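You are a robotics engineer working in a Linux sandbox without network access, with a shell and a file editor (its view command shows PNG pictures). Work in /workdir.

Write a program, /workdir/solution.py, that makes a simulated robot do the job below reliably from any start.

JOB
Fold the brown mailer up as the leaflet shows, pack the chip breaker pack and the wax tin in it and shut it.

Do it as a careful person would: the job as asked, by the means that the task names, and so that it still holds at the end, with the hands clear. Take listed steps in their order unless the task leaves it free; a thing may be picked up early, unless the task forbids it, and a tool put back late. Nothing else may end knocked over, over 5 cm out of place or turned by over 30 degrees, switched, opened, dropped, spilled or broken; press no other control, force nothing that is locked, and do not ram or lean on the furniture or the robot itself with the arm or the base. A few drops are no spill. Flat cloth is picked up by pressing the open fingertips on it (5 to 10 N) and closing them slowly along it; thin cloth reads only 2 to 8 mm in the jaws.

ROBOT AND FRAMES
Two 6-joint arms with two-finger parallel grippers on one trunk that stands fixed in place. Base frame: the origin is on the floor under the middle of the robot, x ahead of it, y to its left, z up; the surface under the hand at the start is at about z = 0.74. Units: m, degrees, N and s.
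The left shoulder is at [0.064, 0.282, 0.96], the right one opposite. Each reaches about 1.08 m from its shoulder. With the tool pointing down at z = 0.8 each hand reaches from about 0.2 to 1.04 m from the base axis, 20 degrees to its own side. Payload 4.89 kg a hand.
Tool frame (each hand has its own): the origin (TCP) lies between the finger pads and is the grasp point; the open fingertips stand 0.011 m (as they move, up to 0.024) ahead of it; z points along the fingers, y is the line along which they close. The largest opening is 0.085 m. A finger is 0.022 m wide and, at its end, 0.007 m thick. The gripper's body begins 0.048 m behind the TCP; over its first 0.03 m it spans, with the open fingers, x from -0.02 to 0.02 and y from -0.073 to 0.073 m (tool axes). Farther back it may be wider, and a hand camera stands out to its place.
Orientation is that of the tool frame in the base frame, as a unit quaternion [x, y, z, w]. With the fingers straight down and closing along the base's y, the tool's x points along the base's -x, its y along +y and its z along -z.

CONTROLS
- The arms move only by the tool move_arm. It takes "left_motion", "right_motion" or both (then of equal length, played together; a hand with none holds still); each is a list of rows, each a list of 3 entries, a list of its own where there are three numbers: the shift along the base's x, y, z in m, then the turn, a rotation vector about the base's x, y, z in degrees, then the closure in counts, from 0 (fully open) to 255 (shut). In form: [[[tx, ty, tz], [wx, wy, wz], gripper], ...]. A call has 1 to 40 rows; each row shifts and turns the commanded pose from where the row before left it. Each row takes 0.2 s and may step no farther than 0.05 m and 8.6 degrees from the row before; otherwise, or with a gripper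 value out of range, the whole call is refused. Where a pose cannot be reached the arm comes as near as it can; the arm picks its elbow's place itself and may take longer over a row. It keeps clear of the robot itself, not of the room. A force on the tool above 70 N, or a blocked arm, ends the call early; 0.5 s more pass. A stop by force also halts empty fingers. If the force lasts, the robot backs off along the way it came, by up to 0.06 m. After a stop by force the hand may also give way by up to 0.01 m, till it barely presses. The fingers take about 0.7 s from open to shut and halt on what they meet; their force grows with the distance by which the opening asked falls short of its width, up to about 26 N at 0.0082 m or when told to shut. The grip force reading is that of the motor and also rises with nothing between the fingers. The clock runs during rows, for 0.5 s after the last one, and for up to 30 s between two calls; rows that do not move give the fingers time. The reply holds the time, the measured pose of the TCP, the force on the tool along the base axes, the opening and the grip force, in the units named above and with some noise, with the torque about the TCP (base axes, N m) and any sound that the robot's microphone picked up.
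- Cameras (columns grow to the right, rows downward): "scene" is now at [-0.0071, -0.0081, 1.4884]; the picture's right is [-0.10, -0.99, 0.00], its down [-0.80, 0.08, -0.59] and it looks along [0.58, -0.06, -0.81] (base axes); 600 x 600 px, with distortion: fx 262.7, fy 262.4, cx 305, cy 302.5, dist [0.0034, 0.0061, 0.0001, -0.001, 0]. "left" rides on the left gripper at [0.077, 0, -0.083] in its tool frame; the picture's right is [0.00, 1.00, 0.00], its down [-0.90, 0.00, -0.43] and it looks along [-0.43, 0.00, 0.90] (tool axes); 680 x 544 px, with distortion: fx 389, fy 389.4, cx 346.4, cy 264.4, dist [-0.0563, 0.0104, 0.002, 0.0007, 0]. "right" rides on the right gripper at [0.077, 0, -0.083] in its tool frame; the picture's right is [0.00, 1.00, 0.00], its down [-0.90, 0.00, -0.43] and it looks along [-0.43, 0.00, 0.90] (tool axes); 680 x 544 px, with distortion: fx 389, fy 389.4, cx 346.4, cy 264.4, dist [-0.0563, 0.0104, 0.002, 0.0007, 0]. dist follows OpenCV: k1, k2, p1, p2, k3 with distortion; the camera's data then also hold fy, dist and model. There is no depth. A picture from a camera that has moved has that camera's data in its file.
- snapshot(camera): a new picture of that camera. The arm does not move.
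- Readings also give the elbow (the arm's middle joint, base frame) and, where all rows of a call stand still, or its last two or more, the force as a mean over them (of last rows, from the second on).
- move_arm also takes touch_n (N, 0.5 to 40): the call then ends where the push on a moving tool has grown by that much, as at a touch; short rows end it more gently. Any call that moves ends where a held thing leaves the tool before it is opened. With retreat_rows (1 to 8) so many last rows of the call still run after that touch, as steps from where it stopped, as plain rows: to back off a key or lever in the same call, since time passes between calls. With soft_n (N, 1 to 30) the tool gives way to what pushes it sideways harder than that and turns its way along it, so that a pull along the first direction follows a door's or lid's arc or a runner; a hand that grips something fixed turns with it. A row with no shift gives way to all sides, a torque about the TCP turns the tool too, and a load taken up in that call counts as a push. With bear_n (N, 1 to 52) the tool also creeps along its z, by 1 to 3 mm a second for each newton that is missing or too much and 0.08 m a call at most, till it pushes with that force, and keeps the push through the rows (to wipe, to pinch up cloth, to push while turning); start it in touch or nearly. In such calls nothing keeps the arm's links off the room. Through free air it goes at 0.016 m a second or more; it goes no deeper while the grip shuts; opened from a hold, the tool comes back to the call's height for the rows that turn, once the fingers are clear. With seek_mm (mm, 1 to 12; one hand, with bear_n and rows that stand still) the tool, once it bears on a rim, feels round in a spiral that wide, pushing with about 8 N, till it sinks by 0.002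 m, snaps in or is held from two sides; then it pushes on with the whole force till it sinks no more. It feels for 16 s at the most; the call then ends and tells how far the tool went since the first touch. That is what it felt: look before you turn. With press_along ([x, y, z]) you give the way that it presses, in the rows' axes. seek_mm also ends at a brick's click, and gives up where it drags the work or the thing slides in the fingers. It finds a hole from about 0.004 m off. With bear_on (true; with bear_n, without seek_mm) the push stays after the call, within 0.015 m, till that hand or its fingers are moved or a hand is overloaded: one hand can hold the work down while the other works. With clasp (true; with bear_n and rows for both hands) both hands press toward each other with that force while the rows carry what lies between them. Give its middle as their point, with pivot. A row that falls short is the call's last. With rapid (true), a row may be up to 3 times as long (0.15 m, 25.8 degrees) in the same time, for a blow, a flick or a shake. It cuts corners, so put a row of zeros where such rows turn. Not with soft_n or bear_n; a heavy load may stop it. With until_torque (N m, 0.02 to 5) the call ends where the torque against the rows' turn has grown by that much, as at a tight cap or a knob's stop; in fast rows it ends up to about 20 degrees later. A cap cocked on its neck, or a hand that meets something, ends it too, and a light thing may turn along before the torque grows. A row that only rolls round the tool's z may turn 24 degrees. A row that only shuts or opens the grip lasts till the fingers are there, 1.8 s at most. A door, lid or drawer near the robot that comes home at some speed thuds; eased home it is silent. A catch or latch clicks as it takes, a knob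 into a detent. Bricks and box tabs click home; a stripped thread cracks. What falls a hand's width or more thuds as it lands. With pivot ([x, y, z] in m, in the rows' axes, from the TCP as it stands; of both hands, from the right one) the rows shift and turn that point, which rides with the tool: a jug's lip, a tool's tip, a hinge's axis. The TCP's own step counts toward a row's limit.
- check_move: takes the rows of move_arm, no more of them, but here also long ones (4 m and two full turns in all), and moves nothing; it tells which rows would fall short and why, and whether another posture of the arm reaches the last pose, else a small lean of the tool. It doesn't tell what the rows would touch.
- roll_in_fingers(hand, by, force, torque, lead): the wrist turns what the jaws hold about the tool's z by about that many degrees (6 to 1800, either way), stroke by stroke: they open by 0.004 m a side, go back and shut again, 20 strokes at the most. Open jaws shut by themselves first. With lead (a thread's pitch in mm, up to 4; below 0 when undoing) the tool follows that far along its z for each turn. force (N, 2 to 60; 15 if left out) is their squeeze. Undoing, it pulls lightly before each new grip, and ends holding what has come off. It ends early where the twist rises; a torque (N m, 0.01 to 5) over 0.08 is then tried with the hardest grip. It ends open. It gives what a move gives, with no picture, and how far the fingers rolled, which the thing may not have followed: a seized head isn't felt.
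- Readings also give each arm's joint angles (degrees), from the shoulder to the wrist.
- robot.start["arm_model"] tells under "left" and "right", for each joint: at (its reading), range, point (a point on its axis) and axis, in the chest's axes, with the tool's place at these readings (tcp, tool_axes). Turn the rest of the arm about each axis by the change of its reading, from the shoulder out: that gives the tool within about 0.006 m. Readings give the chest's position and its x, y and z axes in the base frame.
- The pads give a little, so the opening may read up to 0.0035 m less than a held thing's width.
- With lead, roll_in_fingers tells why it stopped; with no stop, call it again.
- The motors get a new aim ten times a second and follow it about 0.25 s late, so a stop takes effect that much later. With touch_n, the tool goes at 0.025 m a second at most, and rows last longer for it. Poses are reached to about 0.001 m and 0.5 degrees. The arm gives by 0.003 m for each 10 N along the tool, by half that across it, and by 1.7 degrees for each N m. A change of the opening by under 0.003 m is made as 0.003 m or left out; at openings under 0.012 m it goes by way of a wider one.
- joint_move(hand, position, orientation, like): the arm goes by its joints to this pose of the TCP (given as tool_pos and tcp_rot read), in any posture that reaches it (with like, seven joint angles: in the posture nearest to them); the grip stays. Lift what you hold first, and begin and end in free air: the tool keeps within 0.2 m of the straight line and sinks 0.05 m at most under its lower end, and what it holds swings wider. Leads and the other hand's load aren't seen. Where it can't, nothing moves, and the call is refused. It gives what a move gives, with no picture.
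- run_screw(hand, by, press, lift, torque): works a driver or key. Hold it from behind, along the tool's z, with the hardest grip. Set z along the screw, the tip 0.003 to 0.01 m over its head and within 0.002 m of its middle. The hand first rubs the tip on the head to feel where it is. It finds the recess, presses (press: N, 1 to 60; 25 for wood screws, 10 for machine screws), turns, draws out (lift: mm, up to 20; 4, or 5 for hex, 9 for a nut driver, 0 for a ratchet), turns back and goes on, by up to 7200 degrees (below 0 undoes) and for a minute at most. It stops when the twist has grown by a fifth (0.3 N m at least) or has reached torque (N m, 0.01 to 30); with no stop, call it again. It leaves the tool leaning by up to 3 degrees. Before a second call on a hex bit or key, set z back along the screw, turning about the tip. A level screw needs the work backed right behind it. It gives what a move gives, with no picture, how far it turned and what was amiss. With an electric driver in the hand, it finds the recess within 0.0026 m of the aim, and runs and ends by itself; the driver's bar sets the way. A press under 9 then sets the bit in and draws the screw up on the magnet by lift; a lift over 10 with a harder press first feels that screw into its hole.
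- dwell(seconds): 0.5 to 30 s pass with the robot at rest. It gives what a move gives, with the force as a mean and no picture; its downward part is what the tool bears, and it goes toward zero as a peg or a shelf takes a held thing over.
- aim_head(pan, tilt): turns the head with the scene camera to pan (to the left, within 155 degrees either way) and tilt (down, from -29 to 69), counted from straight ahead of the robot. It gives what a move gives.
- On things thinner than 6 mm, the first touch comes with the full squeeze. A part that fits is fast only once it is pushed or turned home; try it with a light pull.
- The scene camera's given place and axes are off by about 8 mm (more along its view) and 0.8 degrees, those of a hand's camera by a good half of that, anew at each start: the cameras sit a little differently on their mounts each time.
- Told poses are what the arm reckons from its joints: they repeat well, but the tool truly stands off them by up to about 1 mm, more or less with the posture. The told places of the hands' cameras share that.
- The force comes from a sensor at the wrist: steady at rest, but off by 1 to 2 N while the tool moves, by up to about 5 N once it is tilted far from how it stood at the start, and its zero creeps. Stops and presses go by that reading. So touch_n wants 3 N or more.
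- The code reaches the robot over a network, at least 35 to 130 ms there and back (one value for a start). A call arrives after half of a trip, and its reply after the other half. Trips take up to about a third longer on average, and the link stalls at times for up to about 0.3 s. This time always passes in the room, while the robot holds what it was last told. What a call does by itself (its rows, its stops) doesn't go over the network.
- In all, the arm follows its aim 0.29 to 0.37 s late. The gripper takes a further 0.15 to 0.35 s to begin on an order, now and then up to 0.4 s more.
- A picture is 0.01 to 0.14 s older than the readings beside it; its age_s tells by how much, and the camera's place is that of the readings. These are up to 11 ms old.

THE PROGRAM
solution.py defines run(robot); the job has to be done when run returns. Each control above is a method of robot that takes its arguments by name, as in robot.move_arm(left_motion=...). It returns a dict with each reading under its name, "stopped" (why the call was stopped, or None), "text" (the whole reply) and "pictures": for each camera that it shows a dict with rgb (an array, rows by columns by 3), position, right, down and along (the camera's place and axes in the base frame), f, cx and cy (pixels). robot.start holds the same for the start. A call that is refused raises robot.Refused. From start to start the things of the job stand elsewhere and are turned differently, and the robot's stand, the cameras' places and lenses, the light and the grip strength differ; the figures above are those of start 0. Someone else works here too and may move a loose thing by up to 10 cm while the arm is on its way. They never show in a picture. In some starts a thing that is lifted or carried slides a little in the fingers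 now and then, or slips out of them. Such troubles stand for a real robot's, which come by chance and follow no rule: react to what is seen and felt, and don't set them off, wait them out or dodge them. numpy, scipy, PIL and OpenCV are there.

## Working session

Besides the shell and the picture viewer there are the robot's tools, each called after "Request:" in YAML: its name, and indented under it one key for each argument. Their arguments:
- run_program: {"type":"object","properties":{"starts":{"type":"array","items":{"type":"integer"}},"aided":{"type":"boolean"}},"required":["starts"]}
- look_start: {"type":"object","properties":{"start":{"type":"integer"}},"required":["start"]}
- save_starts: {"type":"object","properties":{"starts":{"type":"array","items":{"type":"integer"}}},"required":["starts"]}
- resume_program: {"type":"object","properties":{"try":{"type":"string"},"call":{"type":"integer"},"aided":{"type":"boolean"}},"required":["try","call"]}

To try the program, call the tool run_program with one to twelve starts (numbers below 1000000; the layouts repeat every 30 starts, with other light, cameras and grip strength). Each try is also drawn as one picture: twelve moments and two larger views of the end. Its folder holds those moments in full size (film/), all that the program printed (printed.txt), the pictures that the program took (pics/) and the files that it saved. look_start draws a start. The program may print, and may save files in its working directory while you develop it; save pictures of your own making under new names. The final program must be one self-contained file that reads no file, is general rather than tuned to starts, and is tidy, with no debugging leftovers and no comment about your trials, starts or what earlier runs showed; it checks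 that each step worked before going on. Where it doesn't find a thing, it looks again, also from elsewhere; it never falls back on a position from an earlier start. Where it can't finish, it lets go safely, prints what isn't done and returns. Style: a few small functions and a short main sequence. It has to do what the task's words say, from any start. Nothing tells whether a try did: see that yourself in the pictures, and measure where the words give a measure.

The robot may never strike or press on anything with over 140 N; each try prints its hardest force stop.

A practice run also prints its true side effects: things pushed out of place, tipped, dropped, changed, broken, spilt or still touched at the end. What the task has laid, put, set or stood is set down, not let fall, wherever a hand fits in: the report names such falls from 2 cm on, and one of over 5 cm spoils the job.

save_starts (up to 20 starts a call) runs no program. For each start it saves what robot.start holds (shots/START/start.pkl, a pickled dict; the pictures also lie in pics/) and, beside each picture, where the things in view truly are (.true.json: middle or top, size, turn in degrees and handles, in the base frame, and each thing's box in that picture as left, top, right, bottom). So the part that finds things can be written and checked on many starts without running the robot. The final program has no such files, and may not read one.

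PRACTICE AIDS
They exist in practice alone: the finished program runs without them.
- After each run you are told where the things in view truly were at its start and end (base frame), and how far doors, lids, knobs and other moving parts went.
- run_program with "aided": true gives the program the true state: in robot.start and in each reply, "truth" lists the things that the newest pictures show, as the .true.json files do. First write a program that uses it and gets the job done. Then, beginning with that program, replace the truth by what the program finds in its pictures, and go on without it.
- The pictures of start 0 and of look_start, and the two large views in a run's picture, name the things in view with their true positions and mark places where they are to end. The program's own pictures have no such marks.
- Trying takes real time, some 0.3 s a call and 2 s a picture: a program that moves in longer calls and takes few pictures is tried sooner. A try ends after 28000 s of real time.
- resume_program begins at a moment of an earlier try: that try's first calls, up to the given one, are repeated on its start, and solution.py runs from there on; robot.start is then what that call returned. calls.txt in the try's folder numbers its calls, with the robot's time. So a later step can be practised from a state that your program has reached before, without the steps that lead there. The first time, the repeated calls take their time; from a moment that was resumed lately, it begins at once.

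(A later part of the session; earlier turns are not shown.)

Request:
run_program:
  starts: [3,7,13,15,16,19,20,21,22,23,25,26]
  aided: true

```text
start 3: the program ran to its end; ended at 1078 s after 475 calls; force stops 0; side effects: none; picture: runs/050_start3/film.png
truly, at the start (base frame, m): brown mailer middle [0.436, -0.09, 0.741], turned -101.0 degrees; chip breaker pack middle [0.534, 0.267, 0.748], turned 114.0 degrees; brown mailer inside top [0.439, -0.09, 0.743], turned -101.0 degrees; wax tin middle [0.569, -0.322, 0.748], turned -61.0 degrees; brown mailer left inner wall middle [0.472, 0.1, 0.741], turned to 0.0 degrees (shut 90.0, open 0.0); ball of twine middle [0.855, -0.31, 0.775], turned -90.0 degrees; brown mailer left wall top middle [0.466, 0.068, 0.741], turned to 0.0 degrees (shut 90.0, open 0.0); brown mailer left outer wall middle [0.459, 0.036, 0.741], turned to -0.0 degrees (shut 90.0, open 0.0); brown mailer left back ear middle [0.538, 0.012, 0.741], turned to 0.0 degrees (shut 90.0, open 0.0); brown mailer left lid wing middle [0.619, -0.014, 0.741], turned to 0.0 degrees (shut 90.0, open 0.0); brown mailer right lid wing middle [0.578, -0.227, 0.741], turned to 0.0 degrees (shut 90.0, open 0.0); brown mailer left front ear middle [0.377, 0.042, 0.741], turned to -0.0 degrees (shut 90.0, open 0.0); mailer leaflet middle [0.816, 0.059, 0.873], turned -93.0 degrees; brown mailer tuck flap middle [0.675, -0.135, 0.741], turned to -0.0 degrees (shut 90.0, open 0.0); brown mailer right back ear middle [0.494, -0.222, 0.741], turned to 0.0 degrees (shut 90.0, open 0.0); brown mailer back wall middle [0.518, -0.105, 0.741], turned to -0.0 degrees (shut 90.0, open 0.0)
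truly, at the end (base frame, m): brown mailer middle [0.455, -0.094, 0.741], turned -86.0 degrees; chip breaker pack middle [0.458, -0.097, 0.751], turned 93.0 degrees; brown mailer inside top [0.459, -0.094, 0.743], turned -86.0 degrees; wax tin middle [0.457, -0.093, 0.767], turned -60.0 degrees; brown mailer right wall top middle [0.462, -0.189, 0.8], turned to 92.4 degrees (shut 90.0, open 0.0); brown mailer left wall top middle [0.449, 0.001, 0.801], turned to 89.4 degrees (shut 90.0, open 0.0); brown mailer right outer wall middle [0.462, -0.192, 0.771], turned to 89.5 degrees (shut 90.0, open 0.0); brown mailer right lid wing middle [0.462, -0.178, 0.777], turned to 96.9 degrees (shut 90.0, open 0.0); brown mailer left outer wall middle [0.449, 0.004, 0.771], turned to 89.5 degrees (shut 90.0, open 0.0); brown mailer left lid wing middle [0.451, -0.01, 0.777], turned to 99.0 degrees (shut 90.0, open 0.0); brown mailer right inner wall middle [0.461, -0.185, 0.771], turned to 86.9 degrees (shut 90.0, open 0.0); brown mailer left inner wall middle [0.449, -0.003, 0.772], turned to 89.9 degrees (shut 90.0, open 0.0); brown mailer right back ear middle [0.491, -0.187, 0.769], turned to 89.5 degrees (shut 90.0, open 0.0); brown mailer left front ear middle [0.418, -0.001, 0.77], turned to 89.5 degrees (shut 90.0, open 0.0); brown mailer right front ear middle [0.431, -0.191, 0.77], turned to 89.5 degrees (shut 90.0, open 0.0); brown mailer lid middle [0.456, -0.094, 0.798], turned to 91.2 degrees (shut 90.0, open 0.0)
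truly, parts that move: brown mailer left inner wall turns from 90 (shut) to 0 (open) degrees: 0 at the start, 0 to 118.7 on the way, 89.9 at the end; brown mailer left wall top turns from 90 (shut) to 0 (open) degrees: 0 at the start, 0 to 94.4 on the way, 89.4 at the end; brown mailer left outer wall turns from 90 (shut) to 0 (open) degrees: -0 at the start, -0.2 to 90.5 on the way, 89.5 at the end; brown mailer left back ear turns from 90 (shut) to 0 (open) degrees: 0 at the start, -1.2 to 156.4 on the way, 91.1 at the end; brown mailer left lid wing turns from 90 (shut) to 0 (open) degrees: 0 at the start, 0 to 166.5 on the way, 99 at the end; brown mailer right lid wing turns from 90 (shut) to 0 (open) degrees: 0 at the start, -1.1 to 163.2 on the way, 96.9 at the end; brown mailer left front ear turns from 90 (shut) to 0 (open) degrees: -0 at the start, -0.1 to 155.9 on the way, 89.5 at the end; brown mailer tuck flap turns from 90 (shut) to 0 (open) degrees: -0 at the start, -0.3 to 110.5 on the way, 88.3 at the end
lock_side: the right outer wall stands at only 53 degrees
lock_side: the right outer wall stands at only 53 degrees
The mailer is folded, packed and shut.

start 7: the program ran to its end; ended at 936 s after 405 calls; force stops 0; side effects: none; picture: runs/050_start7/film.png
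truly, at the start (base frame, m): brown mailer middle [0.371, -0.017, 0.742], turned -100.0 degrees; chip breaker pack middle [0.455, 0.295, 0.748], turned -64.0 degrees; brown mailer inside top [0.375, -0.018, 0.743], turned -100.0 degrees; wax tin middle [0.527, -0.272, 0.748], turned -101.0 degrees; brown mailer right lid wing middle [0.517, -0.152, 0.742], turned to 0.0 degrees (shut 90.0, open 0.0); brown mailer right back ear middle [0.433, -0.148, 0.741], turned to 0.0 degrees (shut 90.0, open 0.0); mailer leaflet middle [0.742, 0.043, 0.873], turned -91.0 degrees; brown mailer lid middle [0.535, -0.045, 0.742], turned to 0.0 degrees (shut 90.0, open 0.0); brown mailer tuck flap middle [0.612, -0.058, 0.742], turned to -0.0 degrees (shut 90.0, open 0.0); brown mailer right wall top middle [0.345, -0.176, 0.742], turned to -0.0 degrees (shut 90.0, open 0.0); brown mailer right outer wall middle [0.35, -0.144, 0.742], turned to -0.0 degrees (shut 90.0, open 0.0); brown mailer right inner wall middle [0.339, -0.208, 0.742], turned to -0.0 degrees (shut 90.0, open 0.0); brown mailer back wall middle [0.454, -0.031, 0.741], turned to 0.0 degrees (shut 90.0, open 0.0); brown mailer left lid wing middle [0.553, 0.062, 0.742], turned to 0.0 degrees (shut 90.0, open 0.0); brown mailer left inner wall middle [0.403, 0.173, 0.741], turned to -0.0 degrees (shut 90.0, open 0.0); brown mailer left back ear middle [0.472, 0.086, 0.741], turned to 0.0 degrees (shut 90.0, open 0.0)
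truly, at the end (base frame, m): brown mailer middle [0.408, -0.035, 0.741], turned -90.0 degrees; chip breaker pack middle [0.41, -0.038, 0.751], turned -90.0 degrees; brown mailer inside top [0.412, -0.035, 0.743], turned -90.0 degrees; wax tin middle [0.411, -0.032, 0.767], turned -100.0 degrees; brown mailer right wall top middle [0.409, -0.131, 0.8], turned to 91.0 degrees (shut 90.0, open 0.0); brown mailer left wall top middle [0.408, 0.06, 0.8], turned to 90.7 degrees (shut 90.0, open 0.0); brown mailer right outer wall middle [0.409, -0.134, 0.771], turned to 89.5 degrees (shut 90.0, open 0.0); brown mailer right lid wing middle [0.409, -0.12, 0.777], turned to 97.5 degrees (shut 90.0, open 0.0); brown mailer left outer wall middle [0.408, 0.063, 0.771], turned to 89.5 degrees (shut 90.0, open 0.0); brown mailer left lid wing middle [0.409, 0.049, 0.777], turned to 97.2 degrees (shut 90.0, open 0.0); brown mailer right inner wall middle [0.409, -0.127, 0.771], turned to 88.3 degrees (shut 90.0, open 0.0); brown mailer left inner wall middle [0.408, 0.056, 0.771], turned to 88.6 degrees (shut 90.0, open 0.0); brown mailer right back ear middle [0.438, -0.13, 0.769], turned to 89.5 degrees (shut 90.0, open 0.0); brown mailer right front ear middle [0.378, -0.131, 0.77], turned to 89.5 degrees (shut 90.0, open 0.0); brown mailer left front ear middle [0.378, 0.06, 0.77], turned to 89.6 degrees (shut 90.0, open 0.0); brown mailer lid middle [0.409, -0.035, 0.798], turned to 91.3 degrees (shut 90.0, open 0.0)
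truly, parts that move: brown mailer right lid wing turns from 90 (shut) to 0 (open) degrees: 0 at the start, -1.2 to 164.1 on the way, 97.5 at the end; brown mailer right back ear turns from 90 (shut) to 0 (open) degrees: 0 at the start, -1.3 to 154 on the way, 89.5 at the end; brown mailer lid turns from 90 (shut) to 0 (open) degrees: 0 at the start, -7.4 to 91.3 on the way, 91.3 at the end; brown mailer tuck flap turns from 90 (shut) to 0 (open) degrees: -0 at the start, -1.5 to 111.8 on the way, 88.3 at the end; brown mailer right wall top turns from 90 (shut) to 0 (open) degrees: -0 at the start, -0 to 98.4 on the way, 91 at the end; brown mailer right outer wall turns from 90 (shut) to 0 (open) degrees: -0 at the start, -0.1 to 90.5 on the way, 89.5 at the end; brown mailer right inner wall turns from 90 (shut) to 0 (open) degrees: -0 at the start, -0.1 to 118.7 on the way, 88.3 at the end; brown mailer back wall turns from 90 (shut) to 0 (open) degrees: 0 at the start, 0 to 135.3 on the way, 91.2 at the end
The mailer is folded, packed and shut.

start 13: the program ran to its end; ended at 888 s after 388 calls; force stops 0; side effects: none; picture: runs/050_start13/film.png
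truly, at the start (base frame, m): brown mailer middle [0.396, 0.09, 0.741], turned -78.0 degrees; chip breaker pack middle [0.615, 0.318, 0.748], turned 166.0 degrees; brown mailer inside top [0.4, 0.09, 0.743], turned -78.0 degrees; wax tin middle [0.524, -0.225, 0.748], turned -167.0 degrees; short lattice strip middle [0.503, 0.457, 0.75], turned -2.0 degrees; short lattice strip middle [0.507, 0.503, 0.75], turned -1.0 degrees; short lattice strip middle [0.511, 0.549, 0.75], turned 0.0 degrees; short lattice strip middle [0.515, 0.595, 0.75], turned 1.0 degrees; brown mailer left lid wing middle [0.536, 0.23, 0.741], turned to 0.0 degrees (shut 90.0, open 0.0); brown mailer right inner wall middle [0.436, -0.099, 0.741], turned to 0.0 degrees (shut 90.0, open 0.0); brown mailer right back ear middle [0.501, -0.01, 0.741], turned to 0.0 degrees (shut 90.0, open 0.0); walnut brace middle [0.348, 0.457, 0.75], turned 2.0 degrees; brown mailer right wall top middle [0.429, -0.068, 0.741], turned to 0.0 degrees (shut 90.0, open 0.0); walnut brace middle [0.345, 0.503, 0.75], turned 1.0 degrees; brown mailer right lid wing middle [0.581, 0.018, 0.741], turned to 0.0 degrees (shut 90.0, open 0.0); brown mailer right outer wall middle [0.423, -0.036, 0.741], turned to -0.0 degrees (shut 90.0, open 0.0)
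truly, at the end (base frame, m): brown mailer middle [0.455, 0.091, 0.741], turned -92.0 degrees; chip breaker pack middle [0.457, 0.091, 0.751], turned 88.0 degrees; brown mailer inside top [0.459, 0.091, 0.743], turned -92.0 degrees; wax tin middle [0.459, 0.094, 0.767], turned -167.0 degrees; brown mailer right wall top middle [0.453, -0.004, 0.8], turned to 91.9 degrees (shut 90.0, open 0.0); brown mailer left wall top middle [0.458, 0.187, 0.801], turned to 90.3 degrees (shut 90.0, open 0.0); brown mailer right outer wall middle [0.453, -0.007, 0.771], turned to 89.5 degrees (shut 90.0, open 0.0); brown mailer right lid wing middle [0.454, 0.007, 0.777], turned to 97.8 degrees (shut 90.0, open 0.0); brown mailer left outer wall middle [0.458, 0.19, 0.771], turned to 89.5 degrees (shut 90.0, open 0.0); brown mailer left lid wing middle [0.458, 0.175, 0.777], turned to 98.4 degrees (shut 90.0, open 0.0); brown mailer right inner wall middle [0.453, 0.0, 0.771], turned to 87.5 degrees (shut 90.0, open 0.0); brown mailer left inner wall middle [0.458, 0.183, 0.771], turned to 89.0 degrees (shut 90.0, open 0.0); brown mailer right back ear middle [0.483, -0.004, 0.769], turned to 89.5 degrees (shut 90.0, open 0.0); brown mailer right front ear middle [0.422, -0.003, 0.77], turned to 89.5 degrees (shut 90.0, open 0.0); brown mailer lid middle [0.456, 0.091, 0.799], turned to 90.6 degrees (shut 90.0, open 0.0); short lattice strip middle [0.503, 0.457, 0.75], turned -2.0 degrees
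truly, parts that move: brown mailer left lid wing turns from 90 (shut) to 0 (open) degrees: 0 at the start, 0 to 165.6 on the way, 98.4 at the end; brown mailer right inner wall turns from 90 (shut) to 0 (open) degrees: 0 at the start, -0.1 to 113 on the way, 87.5 at the end; brown mailer right back ear turns from 90 (shut) to 0 (open) degrees: 0 at the start, -1.2 to 153.2 on the way, 89.5 at the end; brown mailer right wall top turns from 90 (shut) to 0 (open) degrees: 0 at the start, 0 to 96.5 on the way, 91.9 at the end; brown mailer right lid wing turns from 90 (shut) to 0 (open) degrees: 0 at the start, -0.9 to 164.9 on the way, 97.8 at the end; brown mailer right outer wall turns from 90 (shut) to 0 (open) degrees: -0 at the start, -0.1 to 90.5 on the way, 89.5 at the end; brown mailer left back ear turns from 90 (shut) to 0 (open) degrees: 0 at the start, -1.2 to 153.4 on the way, 90.3 at the end; brown mailer left inner wall turns from 90 (shut) to 0 (open) degrees: 0 at the start, 0 to 112.2 on the way, 89 at the end
The mailer is folded, packed and shut.

start 15: the program ran to its end; ended at 794 s after 371 calls; force stops 0; side effects: order pack was dropped, not set down; chip breaker pack was let fall 6 cm into its place; picture: runs/050_start15/film.png
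truly, at the start (base frame, m): brown mailer middle [0.4, -0.005, 0.741], turned -88.0 degrees; chip breaker pack middle [0.56, 0.209, 0.748], turned -77.0 degrees; brown mailer inside top [0.404, -0.005, 0.743], turned -88.0 degrees; wax tin middle [0.344, -0.356, 0.748], turned 57.0 degrees; ball of twine middle [0.805, -0.36, 0.775], turned -90.0 degrees; brown mailer left lid wing middle [0.562, 0.11, 0.741], turned to 0.0 degrees (shut 90.0, open 0.0); brown mailer left back ear middle [0.478, 0.116, 0.741], turned to 0.0 degrees (shut 90.0, open 0.0); brown mailer left inner wall middle [0.393, 0.188, 0.741], turned to 0.0 degrees (shut 90.0, open 0.0); brown mailer left wall top middle [0.394, 0.155, 0.741], turned to 0.0 degrees (shut 90.0, open 0.0); brown mailer left outer wall middle [0.395, 0.122, 0.741], turned to -0.0 degrees (shut 90.0, open 0.0); brown mailer lid middle [0.566, 0.001, 0.741], turned to -0.0 degrees (shut 90.0, open 0.0); brown mailer back wall middle [0.484, -0.002, 0.741], turned to -0.0 degrees (shut 90.0, open 0.0); brown mailer tuck flap middle [0.644, 0.005, 0.741], turned to -0.0 degrees (shut 90.0, open 0.0); short lattice strip middle [0.453, 0.407, 0.75], turned -2.0 degrees; brown mailer left front ear middle [0.314, 0.11, 0.741], turned to -0.0 degrees (shut 90.0, open 0.0); mailer leaflet middle [0.768, -0.075, 0.873], turned -93.0 degrees
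truly, at the end (base frame, m): brown mailer middle [0.419, -0.019, 0.741], turned -89.0 degrees; chip breaker pack middle [0.416, -0.021, 0.751], turned -93.0 degrees; brown mailer inside top [0.423, -0.019, 0.743], turned -89.0 degrees; wax tin middle [0.344, -0.356, 0.748], turned 57.0 degrees; brown mailer right lid wing middle [0.477, -0.127, 0.853], turned to -1.0 degrees (shut 90.0, open 0.0); brown mailer left lid wing middle [0.474, 0.09, 0.853], turned to 0.1 degrees (shut 90.0, open 0.0); brown mailer tuck flap middle [0.478, -0.018, 0.931], turned to -0.8 degrees (shut 90.0, open 0.0); brown mailer right wall top middle [0.42, -0.114, 0.8], turned to 91.9 degrees (shut 90.0, open 0.0); brown mailer left wall top middle [0.418, 0.076, 0.8], turned to 92.9 degrees (shut 90.0, open 0.0); brown mailer lid middle [0.475, -0.018, 0.853], turned to -1.4 degrees (shut 90.0, open 0.0); brown mailer right outer wall middle [0.42, -0.117, 0.771], turned to 89.5 degrees (shut 90.0, open 0.0); brown mailer left outer wall middle [0.418, 0.08, 0.771], turned to 89.5 degrees (shut 90.0, open 0.0); brown mailer right inner wall middle [0.42, -0.11, 0.771], turned to 87.4 degrees (shut 90.0, open 0.0); brown mailer right back ear middle [0.45, -0.114, 0.77], turned to 89.5 degrees (shut 90.0, open 0.0); brown mailer left inner wall middle [0.418, 0.073, 0.771], turned to 86.4 degrees (shut 90.0, open 0.0); brown mailer left back ear middle [0.448, 0.077, 0.77], turned to 89.5 degrees (shut 90.0, open 0.0)
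truly, parts that move: brown mailer left lid wing turns from 90 (shut) to 0 (open) degrees: 0 at the start, 0 to 0.2 on the way, 0.1 at the end; brown mailer left back ear turns from 90 (shut) to 0 (open) degrees: 0 at the start, -1.1 to 155 on the way, 89.5 at the end; brown mailer left inner wall turns from 90 (shut) to 0 (open) degrees: 0 at the start, 0 to 117.6 on the way, 86.4 at the end; brown mailer left wall top turns from 90 (shut) to 0 (open) degrees: 0 at the start, 0 to 96.8 on the way, 92.9 at the end; brown mailer left outer wall turns from 90 (shut) to 0 (open) degrees: -0 at the start, -0.1 to 90.5 on the way, 89.5 at the end; brown mailer lid turns from 90 (shut) to 0 (open) degrees: -0 at the start, -8.2 to 9.9 on the way, -1.4 at the end; brown mailer back wall turns from 90 (shut) to 0 (open) degrees: -0 at the start, -0 to 135.1 on the way, 89.4 at the end; brown mailer tuck flap turns from 90 (shut) to 0 (open) degrees: -0 at the start, -0.8 to 2.1 on the way, -0.8 at the end
pack_breakers: the chip breaker pack is not well held
pack_breakers: the fingers came down on the chip breaker pack
pack_breakers: the fingers came down on the chip breaker pack
pack_breakers: the arm does not get there
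Stopped: pack_breakers keeps failing. Not done: pack_breakers, pack_tin, fold_wing, fold_wing, bend_tuck, shut_lid

start 16: the program ran to its end; ended at 979 s after 434 calls; force stops 0; side effects: wax tin was let fall 4 cm into its place; picture: runs/050_start16/film.png
truly, at the start (base frame, m): brown mailer middle [0.367, 0.021, 0.741], turned -93.0 degrees; chip breaker pack middle [0.534, 0.222, 0.748], turned 101.0 degrees; brown mailer inside top [0.371, 0.02, 0.743], turned -93.0 degrees; wax tin middle [0.564, -0.213, 0.748], turned -127.0 degrees; brown mailer right lid wing middle [0.526, -0.098, 0.741], turned to 0.0 degrees (shut 90.0, open 0.0); brown mailer right back ear middle [0.442, -0.103, 0.741], turned to 0.0 degrees (shut 90.0, open 0.0); brown mailer left lid wing middle [0.539, 0.119, 0.741], turned to 0.0 degrees (shut 90.0, open 0.0); mailer leaflet middle [0.736, -0.086, 0.873], turned -96.0 degrees; brown mailer right inner wall middle [0.355, -0.172, 0.741], turned to 0.0 degrees (shut 90.0, open 0.0); brown mailer right wall top middle [0.357, -0.14, 0.741], turned to 0.0 degrees (shut 90.0, open 0.0); brown mailer left back ear middle [0.456, 0.134, 0.741], turned to 0.0 degrees (shut 90.0, open 0.0); brown mailer right outer wall middle [0.359, -0.107, 0.741], turned to -0.0 degrees (shut 90.0, open 0.0); short lattice strip middle [0.453, 0.407, 0.75], turned -2.0 degrees; brown mailer left inner wall middle [0.379, 0.213, 0.741], turned to 0.0 degrees (shut 90.0, open 0.0); short lattice strip middle [0.457, 0.453, 0.75], turned -1.0 degrees; brown mailer left wall top middle [0.377, 0.181, 0.741], turned to 0.0 degrees (shut 90.0, open 0.0)
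truly, at the end (base frame, m): brown mailer middle [0.407, 0.0, 0.741], turned -89.0 degrees; chip breaker pack middle [0.41, 0.0, 0.751], turned 91.0 degrees; brown mailer inside top [0.411, 0.0, 0.743], turned -89.0 degrees; wax tin middle [0.41, 0.0, 0.767], turned -129.0 degrees; brown mailer right wall top middle [0.41, -0.096, 0.8], turned to 92.7 degrees (shut 90.0, open 0.0); brown mailer left wall top middle [0.405, 0.095, 0.801], turned to 89.5 degrees (shut 90.0, open 0.0); brown mailer right outer wall middle [0.41, -0.099, 0.771], turned to 89.5 degrees (shut 90.0, open 0.0); brown mailer right lid wing middle [0.41, -0.084, 0.777], turned to 98.7 degrees (shut 90.0, open 0.0); brown mailer right inner wall middle [0.41, -0.092, 0.771], turned to 86.6 degrees (shut 90.0, open 0.0); brown mailer right back ear middle [0.439, -0.095, 0.769], turned to 89.5 degrees (shut 90.0, open 0.0); brown mailer left outer wall middle [0.405, 0.098, 0.771], turned to 89.5 degrees (shut 90.0, open 0.0); brown mailer left lid wing middle [0.406, 0.083, 0.777], turned to 98.3 degrees (shut 90.0, open 0.0); brown mailer right front ear middle [0.379, -0.096, 0.77], turned to 89.5 degrees (shut 90.0, open 0.0); brown mailer left inner wall middle [0.405, 0.091, 0.772], turned to 89.8 degrees (shut 90.0, open 0.0); brown mailer lid middle [0.408, 0.0, 0.798], turned to 91.2 degrees (shut 90.0, open 0.0); brown mailer back wall middle [0.461, 0.001, 0.771], turned to 91.2 degrees (shut 90.0, open 0.0)
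truly, parts that move: brown mailer right lid wing turns from 90 (shut) to 0 (open) degrees: 0 at the start, -0.7 to 166.1 on the way, 98.7 at the end; brown mailer right back ear turns from 90 (shut) to 0 (open) degrees: 0 at the start, -1.3 to 154.7 on the way, 89.5 at the end; brown mailer left lid wing turns from 90 (shut) to 0 (open) degrees: 0 at the start, 0 to 165.3 on the way, 98.3 at the end; brown mailer right inner wall turns from 90 (shut) to 0 (open) degrees: 0 at the start, -0.1 to 117.3 on the way, 86.6 at the end; brown mailer right wall top turns from 90 (shut) to 0 (open) degrees: 0 at the start, 0 to 98.4 on the way, 92.7 at the end; brown mailer left back ear turns from 90 (shut) to 0 (open) degrees: 0 at the start, -1.3 to 154.7 on the way, 90 at the end; brown mailer right outer wall turns from 90 (shut) to 0 (open) degrees: -0 at the start, -0.1 to 90.5 on the way, 89.5 at the end; brown mailer left inner wall turns from 90 (shut) to 0 (open) degrees: 0 at the start, 0 to 112 on the way, 89.8 at the end
pack_tin: the wax tin is not well held
The mailer is folded, packed and shut.

start 19: the program ran to its end; ended at 742 s after 335 calls; force stops 0; side effects: order pack was dropped, not set down; chip breaker pack was let fall 6 cm into its place; picture: runs/050_start19/film.png
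truly, at the start (base frame, m): brown mailer middle [0.459, -0.037, 0.741], turned -75.0 degrees; chip breaker pack middle [0.554, 0.314, 0.748], turned 93.0 degrees; brown mailer inside top [0.463, -0.036, 0.743], turned -75.0 degrees; wax tin middle [0.674, -0.272, 0.748], turned -147.0 degrees; brown mailer right inner wall middle [0.509, -0.224, 0.741], turned to 0.0 degrees (shut 90.0, open 0.0); brown mailer right wall top middle [0.501, -0.192, 0.741], turned to 0.0 degrees (shut 90.0, open 0.0); brown mailer right back ear middle [0.569, -0.13, 0.741], turned to 0.0 degrees (shut 90.0, open 0.0); brown mailer right outer wall middle [0.492, -0.161, 0.741], turned to -0.0 degrees (shut 90.0, open 0.0); brown mailer right lid wing middle [0.647, -0.098, 0.741], turned to 0.0 degrees (shut 90.0, open 0.0); brown mailer right front ear middle [0.411, -0.173, 0.741], turned to -0.0 degrees (shut 90.0, open 0.0); brown mailer left lid wing middle [0.59, 0.111, 0.741], turned to 0.0 degrees (shut 90.0, open 0.0); brown mailer back wall middle [0.54, -0.015, 0.741], turned to -0.0 degrees (shut 90.0, open 0.0); brown mailer left back ear middle [0.507, 0.099, 0.741], turned to 0.0 degrees (shut 90.0, open 0.0); brown mailer lid middle [0.618, 0.006, 0.741], turned to -0.0 degrees (shut 90.0, open 0.0); brown mailer tuck flap middle [0.694, 0.027, 0.741], turned to -0.0 degrees (shut 90.0, open 0.0); mailer leaflet middle [0.85, -0.027, 0.873], turned -97.0 degrees
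truly, at the end (base frame, m): brown mailer middle [0.459, -0.009, 0.741], turned -84.0 degrees; chip breaker pack middle [0.45, -0.014, 0.77], turned 94.0 degrees; brown mailer inside top [0.463, -0.009, 0.743], turned -84.0 degrees; wax tin middle [0.674, -0.272, 0.748], turned -147.0 degrees; brown mailer left lid wing middle [0.504, 0.104, 0.853], turned to 0.1 degrees (shut 90.0, open 0.0); brown mailer right lid wing middle [0.526, -0.112, 0.853], turned to -0.7 degrees (shut 90.0, open 0.0); brown mailer tuck flap middle [0.517, -0.003, 0.931], turned to 1.0 degrees (shut 90.0, open 0.0); brown mailer left wall top middle [0.45, 0.086, 0.8], turned to 90.5 degrees (shut 90.0, open 0.0); brown mailer right wall top middle [0.468, -0.104, 0.8], turned to 93.2 degrees (shut 90.0, open 0.0); brown mailer lid middle [0.515, -0.004, 0.853], turned to -1.4 degrees (shut 90.0, open 0.0); brown mailer left outer wall middle [0.449, 0.089, 0.771], turned to 89.5 degrees (shut 90.0, open 0.0); brown mailer right outer wall middle [0.469, -0.107, 0.771], turned to 89.5 degrees (shut 90.0, open 0.0); brown mailer left inner wall middle [0.45, 0.082, 0.771], turned to 88.8 degrees (shut 90.0, open 0.0); brown mailer left back ear middle [0.48, 0.088, 0.77], turned to 89.5 degrees (shut 90.0, open 0.0); brown mailer right inner wall middle [0.468, -0.1, 0.771], turned to 86.1 degrees (shut 90.0, open 0.0); brown mailer left front ear middle [0.419, 0.082, 0.77], turned to 89.5 degrees (shut 90.0, open 0.0)
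truly, parts that move: brown mailer right inner wall turns from 90 (shut) to 0 (open) degrees: 0 at the start, -0.1 to 118.9 on the way, 86.1 at the end; brown mailer right wall top turns from 90 (shut) to 0 (open) degrees: 0 at the start, -0.2 to 97.9 on the way, 93.2 at the end; brown mailer right back ear turns from 90 (shut) to 0 (open) degrees: 0 at the start, -1 to 156.1 on the way, 91.1 at the end; brown mailer right outer wall turns from 90 (shut) to 0 (open) degrees: -0 at the start, -0 to 90.5 on the way, 89.5 at the end; brown mailer right lid wing turns from 90 (shut) to 0 (open) degrees: 0 at the start, -0.8 to 3.7 on the way, -0.7 at the end; brown mailer right front ear turns from 90 (shut) to 0 (open) degrees: -0 at the start, -0.2 to 157.6 on the way, 91.1 at the end; brown mailer left lid wing turns from 90 (shut) to 0 (open) degrees: 0 at the start, 0 to 0.2 on the way, 0.1 at the end; brown mailer back wall turns from 90 (shut) to 0 (open) degrees: -0 at the start, -0 to 135.1 on the way, 89.4 at the end
pack_breakers: the chip breaker pack is not well held
pack_breakers: the chip breaker pack is not to be seen
pack_breakers: the chip breaker pack is not to be seen
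pack_breakers: the chip breaker pack is not to be seen
Stopped: pack_breakers keeps failing. Not done: pack_breakers, pack_tin, fold_wing, fold_wing, bend_tuck, shut_lid

start 20: the program ran to its end; ended at 968 s after 425 calls; force stops 0; side effects: order tin was dropped, not set down; wax tin was let fall 5 cm into its place; picture: runs/050_start20/film.png
truly, at the start (base frame, m): brown mailer middle [0.343, -0.016, 0.741], turned -102.0 degrees; chip breaker pack middle [0.471, 0.347, 0.748], turned -25.0 degrees; brown mailer inside top [0.347, -0.017, 0.743], turned -102.0 degrees; wax tin middle [0.53, -0.223, 0.748], turned -172.0 degrees; mailer leaflet middle [0.76, 0.09, 0.873], turned -96.0 degrees; ball of twine middle [0.805, -0.31, 0.775], turned -90.0 degrees; brown mailer left lid wing middle [0.528, 0.056, 0.741], turned to 0.0 degrees (shut 90.0, open 0.0); brown mailer tuck flap middle [0.582, -0.067, 0.741], turned to -0.0 degrees (shut 90.0, open 0.0); brown mailer right lid wing middle [0.483, -0.157, 0.741], turned to 0.0 degrees (shut 90.0, open 0.0); brown mailer left back ear middle [0.448, 0.083, 0.741], turned to 0.0 degrees (shut 90.0, open 0.0); brown mailer lid middle [0.505, -0.05, 0.741], turned to -0.0 degrees (shut 90.0, open 0.0); brown mailer left inner wall middle [0.383, 0.173, 0.741], turned to 0.0 degrees (shut 90.0, open 0.0); short lattice strip middle [0.453, 0.457, 0.75], turned -2.0 degrees; brown mailer left wall top middle [0.377, 0.141, 0.741], turned to 0.0 degrees (shut 90.0, open 0.0); brown mailer right back ear middle [0.399, -0.149, 0.741], turned to 0.0 degrees (shut 90.0, open 0.0); brown mailer left outer wall middle [0.37, 0.109, 0.741], turned to -0.0 degrees (shut 90.0, open 0.0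)
truly, at the end (base frame, m): brown mailer middle [0.397, -0.003, 0.741], turned -94.0 degrees; chip breaker pack middle [0.398, -0.005, 0.751], turned -94.0 degrees; brown mailer inside top [0.401, -0.003, 0.743], turned -94.0 degrees; wax tin middle [0.401, -0.003, 0.767], turned -169.0 degrees; brown mailer right wall top middle [0.391, -0.098, 0.8], turned to 92.3 degrees (shut 90.0, open 0.0); brown mailer left wall top middle [0.403, 0.092, 0.801], turned to 89.8 degrees (shut 90.0, open 0.0); brown mailer right lid wing middle [0.392, -0.087, 0.778], turned to 97.9 degrees (shut 90.0, open 0.0); brown mailer right outer wall middle [0.391, -0.101, 0.771], turned to 89.5 degrees (shut 90.0, open 0.0); brown mailer left lid wing middle [0.403, 0.081, 0.778], turned to 97.8 degrees (shut 90.0, open 0.0); brown mailer left outer wall middle [0.403, 0.096, 0.771], turned to 89.5 degrees (shut 90.0, open 0.0); brown mailer right inner wall middle [0.391, -0.094, 0.771], turned to 87.0 degrees (shut 90.0, open 0.0); brown mailer left inner wall middle [0.403, 0.089, 0.772], turned to 89.5 degrees (shut 90.0, open 0.0); brown mailer right back ear middle [0.421, -0.099, 0.769], turned to 89.5 degrees (shut 90.0, open 0.0); brown mailer right front ear middle [0.361, -0.096, 0.77], turned to 89.5 degrees (shut 90.0, open 0.0); brown mailer lid middle [0.398, -0.003, 0.799], turned to 90.4 degrees (shut 90.0, open 0.0); brown mailer back wall middle [0.45, -0.006, 0.771], turned to 91.2 degrees (shut 90.0, open 0.0)
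truly, parts that move: brown mailer left lid wing turns from 90 (shut) to 0 (open) degrees: 0 at the start, 0 to 164.7 on the way, 97.8 at the end; brown mailer tuck flap turns from 90 (shut) to 0 (open) degrees: -0 at the start, -0 to 112.9 on the way, 89.2 at the end; brown mailer right lid wing turns from 90 (shut) to 0 (open) degrees: 0 at the start, -0.6 to 164.6 on the way, 97.9 at the end; brown mailer left back ear turns from 90 (shut) to 0 (open) degrees: 0 at the start, -1 to 154.3 on the way, 90.6 at the end; brown mailer lid turns from 90 (shut) to 0 (open) degrees: -0 at the start, -7.5 to 90.4 on the way, 90.4 at the end; brown mailer left inner wall turns from 90 (shut) to 0 (open) degrees: 0 at the start, 0 to 115.3 on the way, 89.5 at the end; brown mailer left wall top turns from 90 (shut) to 0 (open) degrees: 0 at the start, 0 to 95.8 on the way, 89.8 at the end; brown mailer right back ear turns from 90 (shut) to 0 (open) degrees: 0 at the start, -1 to 154.7 on the way, 89.5 at the end
pack_tin: the wax tin is not well held
The mailer is folded, packed and shut.

start 21: the program ran to its end; ended at 785 s after 356 calls; force stops 1, the hardest at 70 N; side effects: none; picture: runs/050_start21/film.png
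truly, at the start (base frame, m): brown mailer middle [0.471, 0.057, 0.741], turned -78.0 degrees; chip breaker pack middle [0.661, 0.307, 0.748], turned -30.0 degrees; brown mailer inside top [0.475, 0.058, 0.743], turned -78.0 degrees; wax tin middle [0.597, -0.358, 0.748], turned 95.0 degrees; short lattice strip middle [0.553, 0.407, 0.75], turned -2.0 degrees; short lattice strip middle [0.557, 0.453, 0.75], turned -1.0 degrees; brown mailer left lid wing middle [0.611, 0.197, 0.741], turned to 0.0 degrees (shut 90.0, open 0.0); mailer leaflet middle [0.846, -0.066, 0.873], turned -95.0 degrees; short lattice strip middle [0.561, 0.499, 0.75], turned 0.0 degrees; brown mailer left back ear middle [0.527, 0.19, 0.741], turned to 0.0 degrees (shut 90.0, open 0.0); brown mailer right inner wall middle [0.511, -0.132, 0.741], turned to 0.0 degrees (shut 90.0, open 0.0); short lattice strip middle [0.565, 0.545, 0.75], turned 1.0 degrees; brown mailer right back ear middle [0.576, -0.042, 0.741], turned to 0.0 degrees (shut 90.0, open 0.0); brown mailer right wall top middle [0.505, -0.101, 0.741], turned to 0.0 degrees (shut 90.0, open 0.0); brown mailer right lid wing middle [0.656, -0.015, 0.741], turned to 0.0 degrees (shut 90.0, open 0.0); brown mailer tuck flap middle [0.71, 0.107, 0.741], turned to -0.0 degrees (shut 90.0, open 0.0)
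truly, at the end (base frame, m): brown mailer middle [0.466, -0.004, 0.741], turned -92.0 degrees; chip breaker pack middle [0.443, 0.047, 0.785], turned -92.0 degrees; brown mailer inside top [0.47, -0.004, 0.743], turned -92.0 degrees; wax tin middle [0.597, -0.358, 0.748], turned 95.0 degrees; brown mailer right lid wing middle [0.519, -0.114, 0.853], turned to -1.1 degrees (shut 90.0, open 0.0); brown mailer left lid wing middle [0.527, 0.103, 0.853], turned to -1.4 degrees (shut 90.0, open 0.0); brown mailer tuck flap middle [0.525, -0.006, 0.931], turned to 0.5 degrees (shut 90.0, open 0.0); brown mailer right wall top middle [0.463, -0.099, 0.8], turned to 92.9 degrees (shut 90.0, open 0.0); brown mailer left wall top middle [0.469, 0.091, 0.8], turned to 92.3 degrees (shut 90.0, open 0.0); brown mailer lid middle [0.523, -0.006, 0.853], turned to -1.5 degrees (shut 90.0, open 0.0); brown mailer right outer wall middle [0.463, -0.102, 0.771], turned to 89.5 degrees (shut 90.0, open 0.0); brown mailer left outer wall middle [0.469, 0.095, 0.771], turned to 89.5 degrees (shut 90.0, open 0.0); brown mailer right inner wall middle [0.463, -0.095, 0.771], turned to 86.4 degrees (shut 90.0, open 0.0); brown mailer left back ear middle [0.5, 0.09, 0.77], turned to 89.5 degrees (shut 90.0, open 0.0); brown mailer left inner wall middle [0.469, 0.088, 0.771], turned to 87.0 degrees (shut 90.0, open 0.0); brown mailer right front ear middle [0.433, -0.098, 0.77], turned to 89.5 degrees (shut 90.0, open 0.0)
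truly, parts that move: brown mailer left lid wing turns from 90 (shut) to 0 (open) degrees: 0 at the start, -1.7 to 0.2 on the way, -1.4 at the end; brown mailer left back ear turns from 90 (shut) to 0 (open) degrees: 0 at the start, -1 to 154.8 on the way, 89.5 at the end; brown mailer right inner wall turns from 90 (shut) to 0 (open) degrees: 0 at the start, -0.1 to 111.2 on the way, 86.4 at the end; brown mailer right back ear turns from 90 (shut) to 0 (open) degrees: 0 at the start, -1.1 to 156.1 on the way, 91.1 at the end; brown mailer right wall top turns from 90 (shut) to 0 (open) degrees: 0 at the start, -0.1 to 98.5 on the way, 92.9 at the end; brown mailer right lid wing turns from 90 (shut) to 0 (open) degrees: 0 at the start, -1.3 to 3.4 on the way, -1.1 at the end; brown mailer tuck flap turns from 90 (shut) to 0 (open) degrees: -0 at the start, -0.4 to 2 on the way, 0.5 at the end; brown mailer left inner wall turns from 90 (shut) to 0 (open) degrees: 0 at the start, 0 to 109.5 on the way, 87 at the end
pack_breakers: the chip breaker pack is not well held
pack_breakers: stopped in row 4 (left hand): the force on the tool passed its limit at 70 N (the readings are from after the stop); the commanded pose is now the measured one
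pack_breakers: the fingers came down on the chip breaker pack
pack_breakers: something is in the way of the fingers
Stopped: pack_breakers keeps failing. Not done: pack_breakers, pack_tin, fold_wing, fold_wing, bend_tuck, shut_lid

start 22: the program ran to its end; ended at 906 s after 394 calls; force stops 0; side effects: none; picture: runs/050_start22/film.png
truly, at the start (base frame, m): brown mailer middle [0.439, -0.073, 0.741], turned -102.0 degrees; chip breaker pack middle [0.605, 0.189, 0.748], turned 127.0 degrees; brown mailer inside top [0.443, -0.074, 0.743], turned -102.0 degrees; wax tin middle [0.683, -0.298, 0.748], turned -57.0 degrees; brown mailer right back ear middle [0.496, -0.206, 0.741], turned to 0.0 degrees (shut 90.0, open 0.0); brown mailer right inner wall middle [0.401, -0.263, 0.741], turned to 0.0 degrees (shut 90.0, open 0.0); brown mailer right lid wing middle [0.58, -0.213, 0.741], turned to 0.0 degrees (shut 90.0, open 0.0); brown mailer right wall top middle [0.407, -0.231, 0.741], turned to 0.0 degrees (shut 90.0, open 0.0); brown mailer left inner wall middle [0.478, 0.116, 0.741], turned to 0.0 degrees (shut 90.0, open 0.0); brown mailer left back ear middle [0.544, 0.026, 0.741], turned to 0.0 degrees (shut 90.0, open 0.0); brown mailer left wall top middle [0.472, 0.084, 0.741], turned to 0.0 degrees (shut 90.0, open 0.0); brown mailer right outer wall middle [0.414, -0.199, 0.741], turned to -0.0 degrees (shut 90.0, open 0.0); brown mailer left outer wall middle [0.465, 0.052, 0.741], turned to -0.0 degrees (shut 90.0, open 0.0); brown mailer left lid wing middle [0.624, 0.0, 0.741], turned to 0.0 degrees (shut 90.0, open 0.0); brown mailer left front ear middle [0.383, 0.059, 0.741], turned to -0.0 degrees (shut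 90.0, open 0.0); brown mailer right front ear middle [0.335, -0.173, 0.741], turned to -0.0 degrees (shut 90.0, open 0.0)
truly, at the end (base frame, m): brown mailer middle [0.48, -0.113, 0.741], turned -90.0 degrees; chip breaker pack middle [0.483, -0.115, 0.751], turned 90.0 degrees; brown mailer inside top [0.484, -0.113, 0.743], turned -90.0 degrees; wax tin middle [0.486, -0.112, 0.767], turned -57.0 degrees; brown mailer right wall top middle [0.48, -0.208, 0.8], turned to 92.2 degrees (shut 90.0, open 0.0); brown mailer left wall top middle [0.48, -0.017, 0.801], turned to 89.9 degrees (shut 90.0, open 0.0); brown mailer right outer wall middle [0.48, -0.211, 0.771], turned to 89.5 degrees (shut 90.0, open 0.0); brown mailer right lid wing middle [0.481, -0.197, 0.777], turned to 97.6 degrees (shut 90.0, open 0.0); brown mailer left outer wall middle [0.48, -0.014, 0.771], turned to 89.5 degrees (shut 90.0, open 0.0); brown mailer left lid wing middle [0.481, -0.029, 0.777], turned to 98.6 degrees (shut 90.0, open 0.0); brown mailer right inner wall middle [0.48, -0.204, 0.771], turned to 87.1 degrees (shut 90.0, open 0.0); brown mailer right back ear middle [0.51, -0.208, 0.769], turned to 89.5 degrees (shut 90.0, open 0.0); brown mailer left inner wall middle [0.48, -0.021, 0.772], turned to 89.5 degrees (shut 90.0, open 0.0); brown mailer right front ear middle [0.449, -0.208, 0.77], turned to 89.5 degrees (shut 90.0, open 0.0); brown mailer left front ear middle [0.45, -0.017, 0.77], turned to 89.5 degrees (shut 90.0, open 0.0); brown mailer lid middle [0.481, -0.113, 0.798], turned to 91.2 degrees (shut 90.0, open 0.0)
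truly, parts that move: brown mailer right back ear turns from 90 (shut) to 0 (open) degrees: 0 at the start, -1.2 to 156.2 on the way, 89.5 at the end; brown mailer right inner wall turns from 90 (shut) to 0 (open) degrees: 0 at the start, -0.1 to 119.1 on the way, 87.1 at the end; brown mailer right lid wing turns from 90 (shut) to 0 (open) degrees: 0 at the start, -1.5 to 164.5 on the way, 97.6 at the end; brown mailer right wall top turns from 90 (shut) to 0 (open) degrees: 0 at the start, 0 to 97.7 on the way, 92.2 at the end; brown mailer left inner wall turns from 90 (shut) to 0 (open) degrees: 0 at the start, 0 to 111.4 on the way, 89.5 at the end; brown mailer left back ear turns from 90 (shut) to 0 (open) degrees: 0 at the start, -1.1 to 154.7 on the way, 91.1 at the end; brown mailer left wall top turns from 90 (shut) to 0 (open) degrees: 0 at the start, 0 to 96.2 on the way, 89.9 at the end; brown mailer right outer wall turns from 90 (shut) to 0 (open) degrees: -0 at the start, -0.1 to 90.4 on the way, 89.5 at the end
The mailer is folded, packed and shut.

start 23: the program ran to its end; ended at 968 s after 431 calls; force stops 0; side effects: none; picture: runs/050_start23/film.png
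truly, at the start (base frame, m): brown mailer middle [0.369, 0.06, 0.741], turned -78.0 degrees; chip breaker pack middle [0.619, 0.269, 0.748], turned 31.0 degrees; brown mailer inside top [0.373, 0.061, 0.743], turned -78.0 degrees; wax tin middle [0.632, -0.318, 0.748], turned 104.0 degrees; short lattice strip middle [0.503, 0.457, 0.75], turned -2.0 degrees; short lattice strip middle [0.507, 0.503, 0.75], turned -1.0 degrees; short lattice strip middle [0.511, 0.549, 0.75], turned 0.0 degrees; ball of twine middle [0.855, -0.31, 0.775], turned -90.0 degrees; brown mailer left lid wing middle [0.507, 0.202, 0.741], turned to 0.0 degrees (shut 90.0, open 0.0); short lattice strip middle [0.515, 0.595, 0.75], turned 1.0 degrees; brown mailer tuck flap middle [0.607, 0.113, 0.741], turned to -0.0 degrees (shut 90.0, open 0.0); mailer leaflet middle [0.82, 0.01, 0.873], turned -92.0 degrees; brown mailer left back ear middle [0.423, 0.194, 0.741], turned to 0.0 degrees (shut 90.0, open 0.0); brown mailer lid middle [0.53, 0.096, 0.741], turned to -0.0 degrees (shut 90.0, open 0.0); walnut brace middle [0.348, 0.457, 0.75], turned 2.0 degrees; walnut brace middle [0.345, 0.503, 0.75], turned 1.0 degrees
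truly, at the end (base frame, m): brown mailer middle [0.431, 0.03, 0.741], turned -90.0 degrees; chip breaker pack middle [0.432, 0.029, 0.751], turned -89.0 degrees; brown mailer inside top [0.435, 0.03, 0.743], turned -90.0 degrees; wax tin middle [0.435, 0.033, 0.767], turned 102.0 degrees; brown mailer right wall top middle [0.432, -0.065, 0.8], turned to 93.3 degrees (shut 90.0, open 0.0); brown mailer left wall top middle [0.43, 0.125, 0.8], turned to 91.6 degrees (shut 90.0, open 0.0); brown mailer right outer wall middle [0.432, -0.068, 0.771], turned to 89.5 degrees (shut 90.0, open 0.0); brown mailer right lid wing middle [0.432, -0.054, 0.777], turned to 97.7 degrees (shut 90.0, open 0.0); brown mailer right inner wall middle [0.432, -0.061, 0.771], turned to 86.0 degrees (shut 90.0, open 0.0); brown mailer left outer wall middle [0.43, 0.129, 0.771], turned to 89.5 degrees (shut 90.0, open 0.0); brown mailer right back ear middle [0.461, -0.065, 0.769], turned to 89.5 degrees (shut 90.0, open 0.0); brown mailer left lid wing middle [0.431, 0.114, 0.777], turned to 97.2 degrees (shut 90.0, open 0.0); brown mailer right front ear middle [0.401, -0.065, 0.77], turned to 89.5 degrees (shut 90.0, open 0.0); brown mailer left inner wall middle [0.43, 0.122, 0.771], turned to 87.7 degrees (shut 90.0, open 0.0); brown mailer lid middle [0.431, 0.03, 0.798], turned to 91.2 degrees (shut 90.0, open 0.0); brown mailer back wall middle [0.484, 0.031, 0.771], turned to 91.2 degrees (shut 90.0, open 0.0)
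truly, parts that move: brown mailer left lid wing turns from 90 (shut) to 0 (open) degrees: 0 at the start, 0 to 164.9 on the way, 97.2 at the end; brown mailer tuck flap turns from 90 (shut) to 0 (open) degrees: -0 at the start, -0.6 to 110.9 on the way, 88.3 at the end; brown mailer left back ear turns from 90 (shut) to 0 (open) degrees: 0 at the start, -1.1 to 155 on the way, 90.6 at the end; brown mailer lid turns from 90 (shut) to 0 (open) degrees: -0 at the start, -7.1 to 91.2 on the way, 91.2 at the end; brown mailer left inner wall turns from 90 (shut) to 0 (open) degrees: 0 at the start, 0 to 108.4 on the way, 87.7 at the end; brown mailer left wall top turns from 90 (shut) to 0 (open) degrees: 0 at the start, 0 to 98.1 on the way, 91.6 at the end; brown mailer left outer wall turns from 90 (shut) to 0 (open) degrees: -0 at the start, -0.1 to 90.5 on the way, 89.5 at the end; brown mailer right inner wall turns from 90 (shut) to 0 (open) degrees: 0 at the start, -0.1 to 109.6 on the way, 86 at the end
pack_breakers: the chip breaker pack is not well held
The mailer is folded, packed and shut.

start 25: the program ran to its end; ended at 955 s after 415 calls; force stops 0; side effects: none; picture: runs/050_start25/film.png
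truly, at the start (base frame, m): brown mailer middle [0.373, -0.03, 0.741], turned -105.0 degrees; chip breaker pack middle [0.53, 0.284, 0.748], turned 101.0 degrees; brown mailer inside top [0.377, -0.031, 0.743], turned -105.0 degrees; wax tin middle [0.567, -0.305, 0.748], turned 107.0 degrees; brown mailer left inner wall middle [0.423, 0.157, 0.741], turned to 0.0 degrees (shut 90.0, open 0.0); brown mailer left wall top middle [0.415, 0.126, 0.741], turned to 0.0 degrees (shut 90.0, open 0.0); brown mailer left back ear middle [0.483, 0.064, 0.741], turned to 0.0 degrees (shut 90.0, open 0.0); brown mailer left outer wall middle [0.406, 0.094, 0.741], turned to -0.0 degrees (shut 90.0, open 0.0); brown mailer right lid wing middle [0.505, -0.178, 0.741], turned to 0.0 degrees (shut 90.0, open 0.0); brown mailer left lid wing middle [0.561, 0.032, 0.741], turned to 0.0 degrees (shut 90.0, open 0.0); brown mailer tuck flap middle [0.608, -0.093, 0.741], turned to -0.0 degrees (shut 90.0, open 0.0); short lattice strip middle [0.503, 0.407, 0.75], turned -2.0 degrees; ball of twine middle [0.855, -0.36, 0.775], turned -90.0 degrees; brown mailer lid middle [0.533, -0.073, 0.741], turned to -0.0 degrees (shut 90.0, open 0.0); brown mailer left front ear middle [0.324, 0.106, 0.741], turned to -0.0 degrees (shut 90.0, open 0.0); mailer leaflet middle [0.8, 0.013, 0.873], turned -94.0 degrees
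truly, at the end (base frame, m): brown mailer middle [0.439, -0.061, 0.741], turned -90.0 degrees; chip breaker pack middle [0.442, -0.063, 0.751], turned 89.0 degrees; brown mailer inside top [0.443, -0.061, 0.743], turned -90.0 degrees; wax tin middle [0.444, -0.061, 0.767], turned 107.0 degrees; brown mailer right wall top middle [0.439, -0.156, 0.8], turned to 93.3 degrees (shut 90.0, open 0.0); brown mailer left wall top middle [0.44, 0.034, 0.801], turned to 88.7 degrees (shut 90.0, open 0.0); brown mailer right outer wall middle [0.439, -0.16, 0.771], turned to 89.5 degrees (shut 90.0, open 0.0); brown mailer right lid wing middle [0.44, -0.145, 0.777], turned to 98.3 degrees (shut 90.0, open 0.0); brown mailer left outer wall middle [0.44, 0.037, 0.771], turned to 89.5 degrees (shut 90.0, open 0.0); brown mailer left lid wing middle [0.44, 0.023, 0.777], turned to 97.6 degrees (shut 90.0, open 0.0); brown mailer right inner wall middle [0.439, -0.153, 0.771], turned to 86.0 degrees (shut 90.0, open 0.0); brown mailer right back ear middle [0.469, -0.156, 0.769], turned to 89.5 degrees (shut 90.0, open 0.0); brown mailer left inner wall middle [0.44, 0.03, 0.772], turned to 90.7 degrees (shut 90.0, open 0.0); brown mailer right front ear middle [0.408, -0.156, 0.77], turned to 89.5 degrees (shut 90.0, open 0.0); brown mailer lid middle [0.44, -0.061, 0.798], turned to 91.2 degrees (shut 90.0, open 0.0); brown mailer back wall middle [0.493, -0.061, 0.771], turned to 91.2 degrees (shut 90.0, open 0.0)
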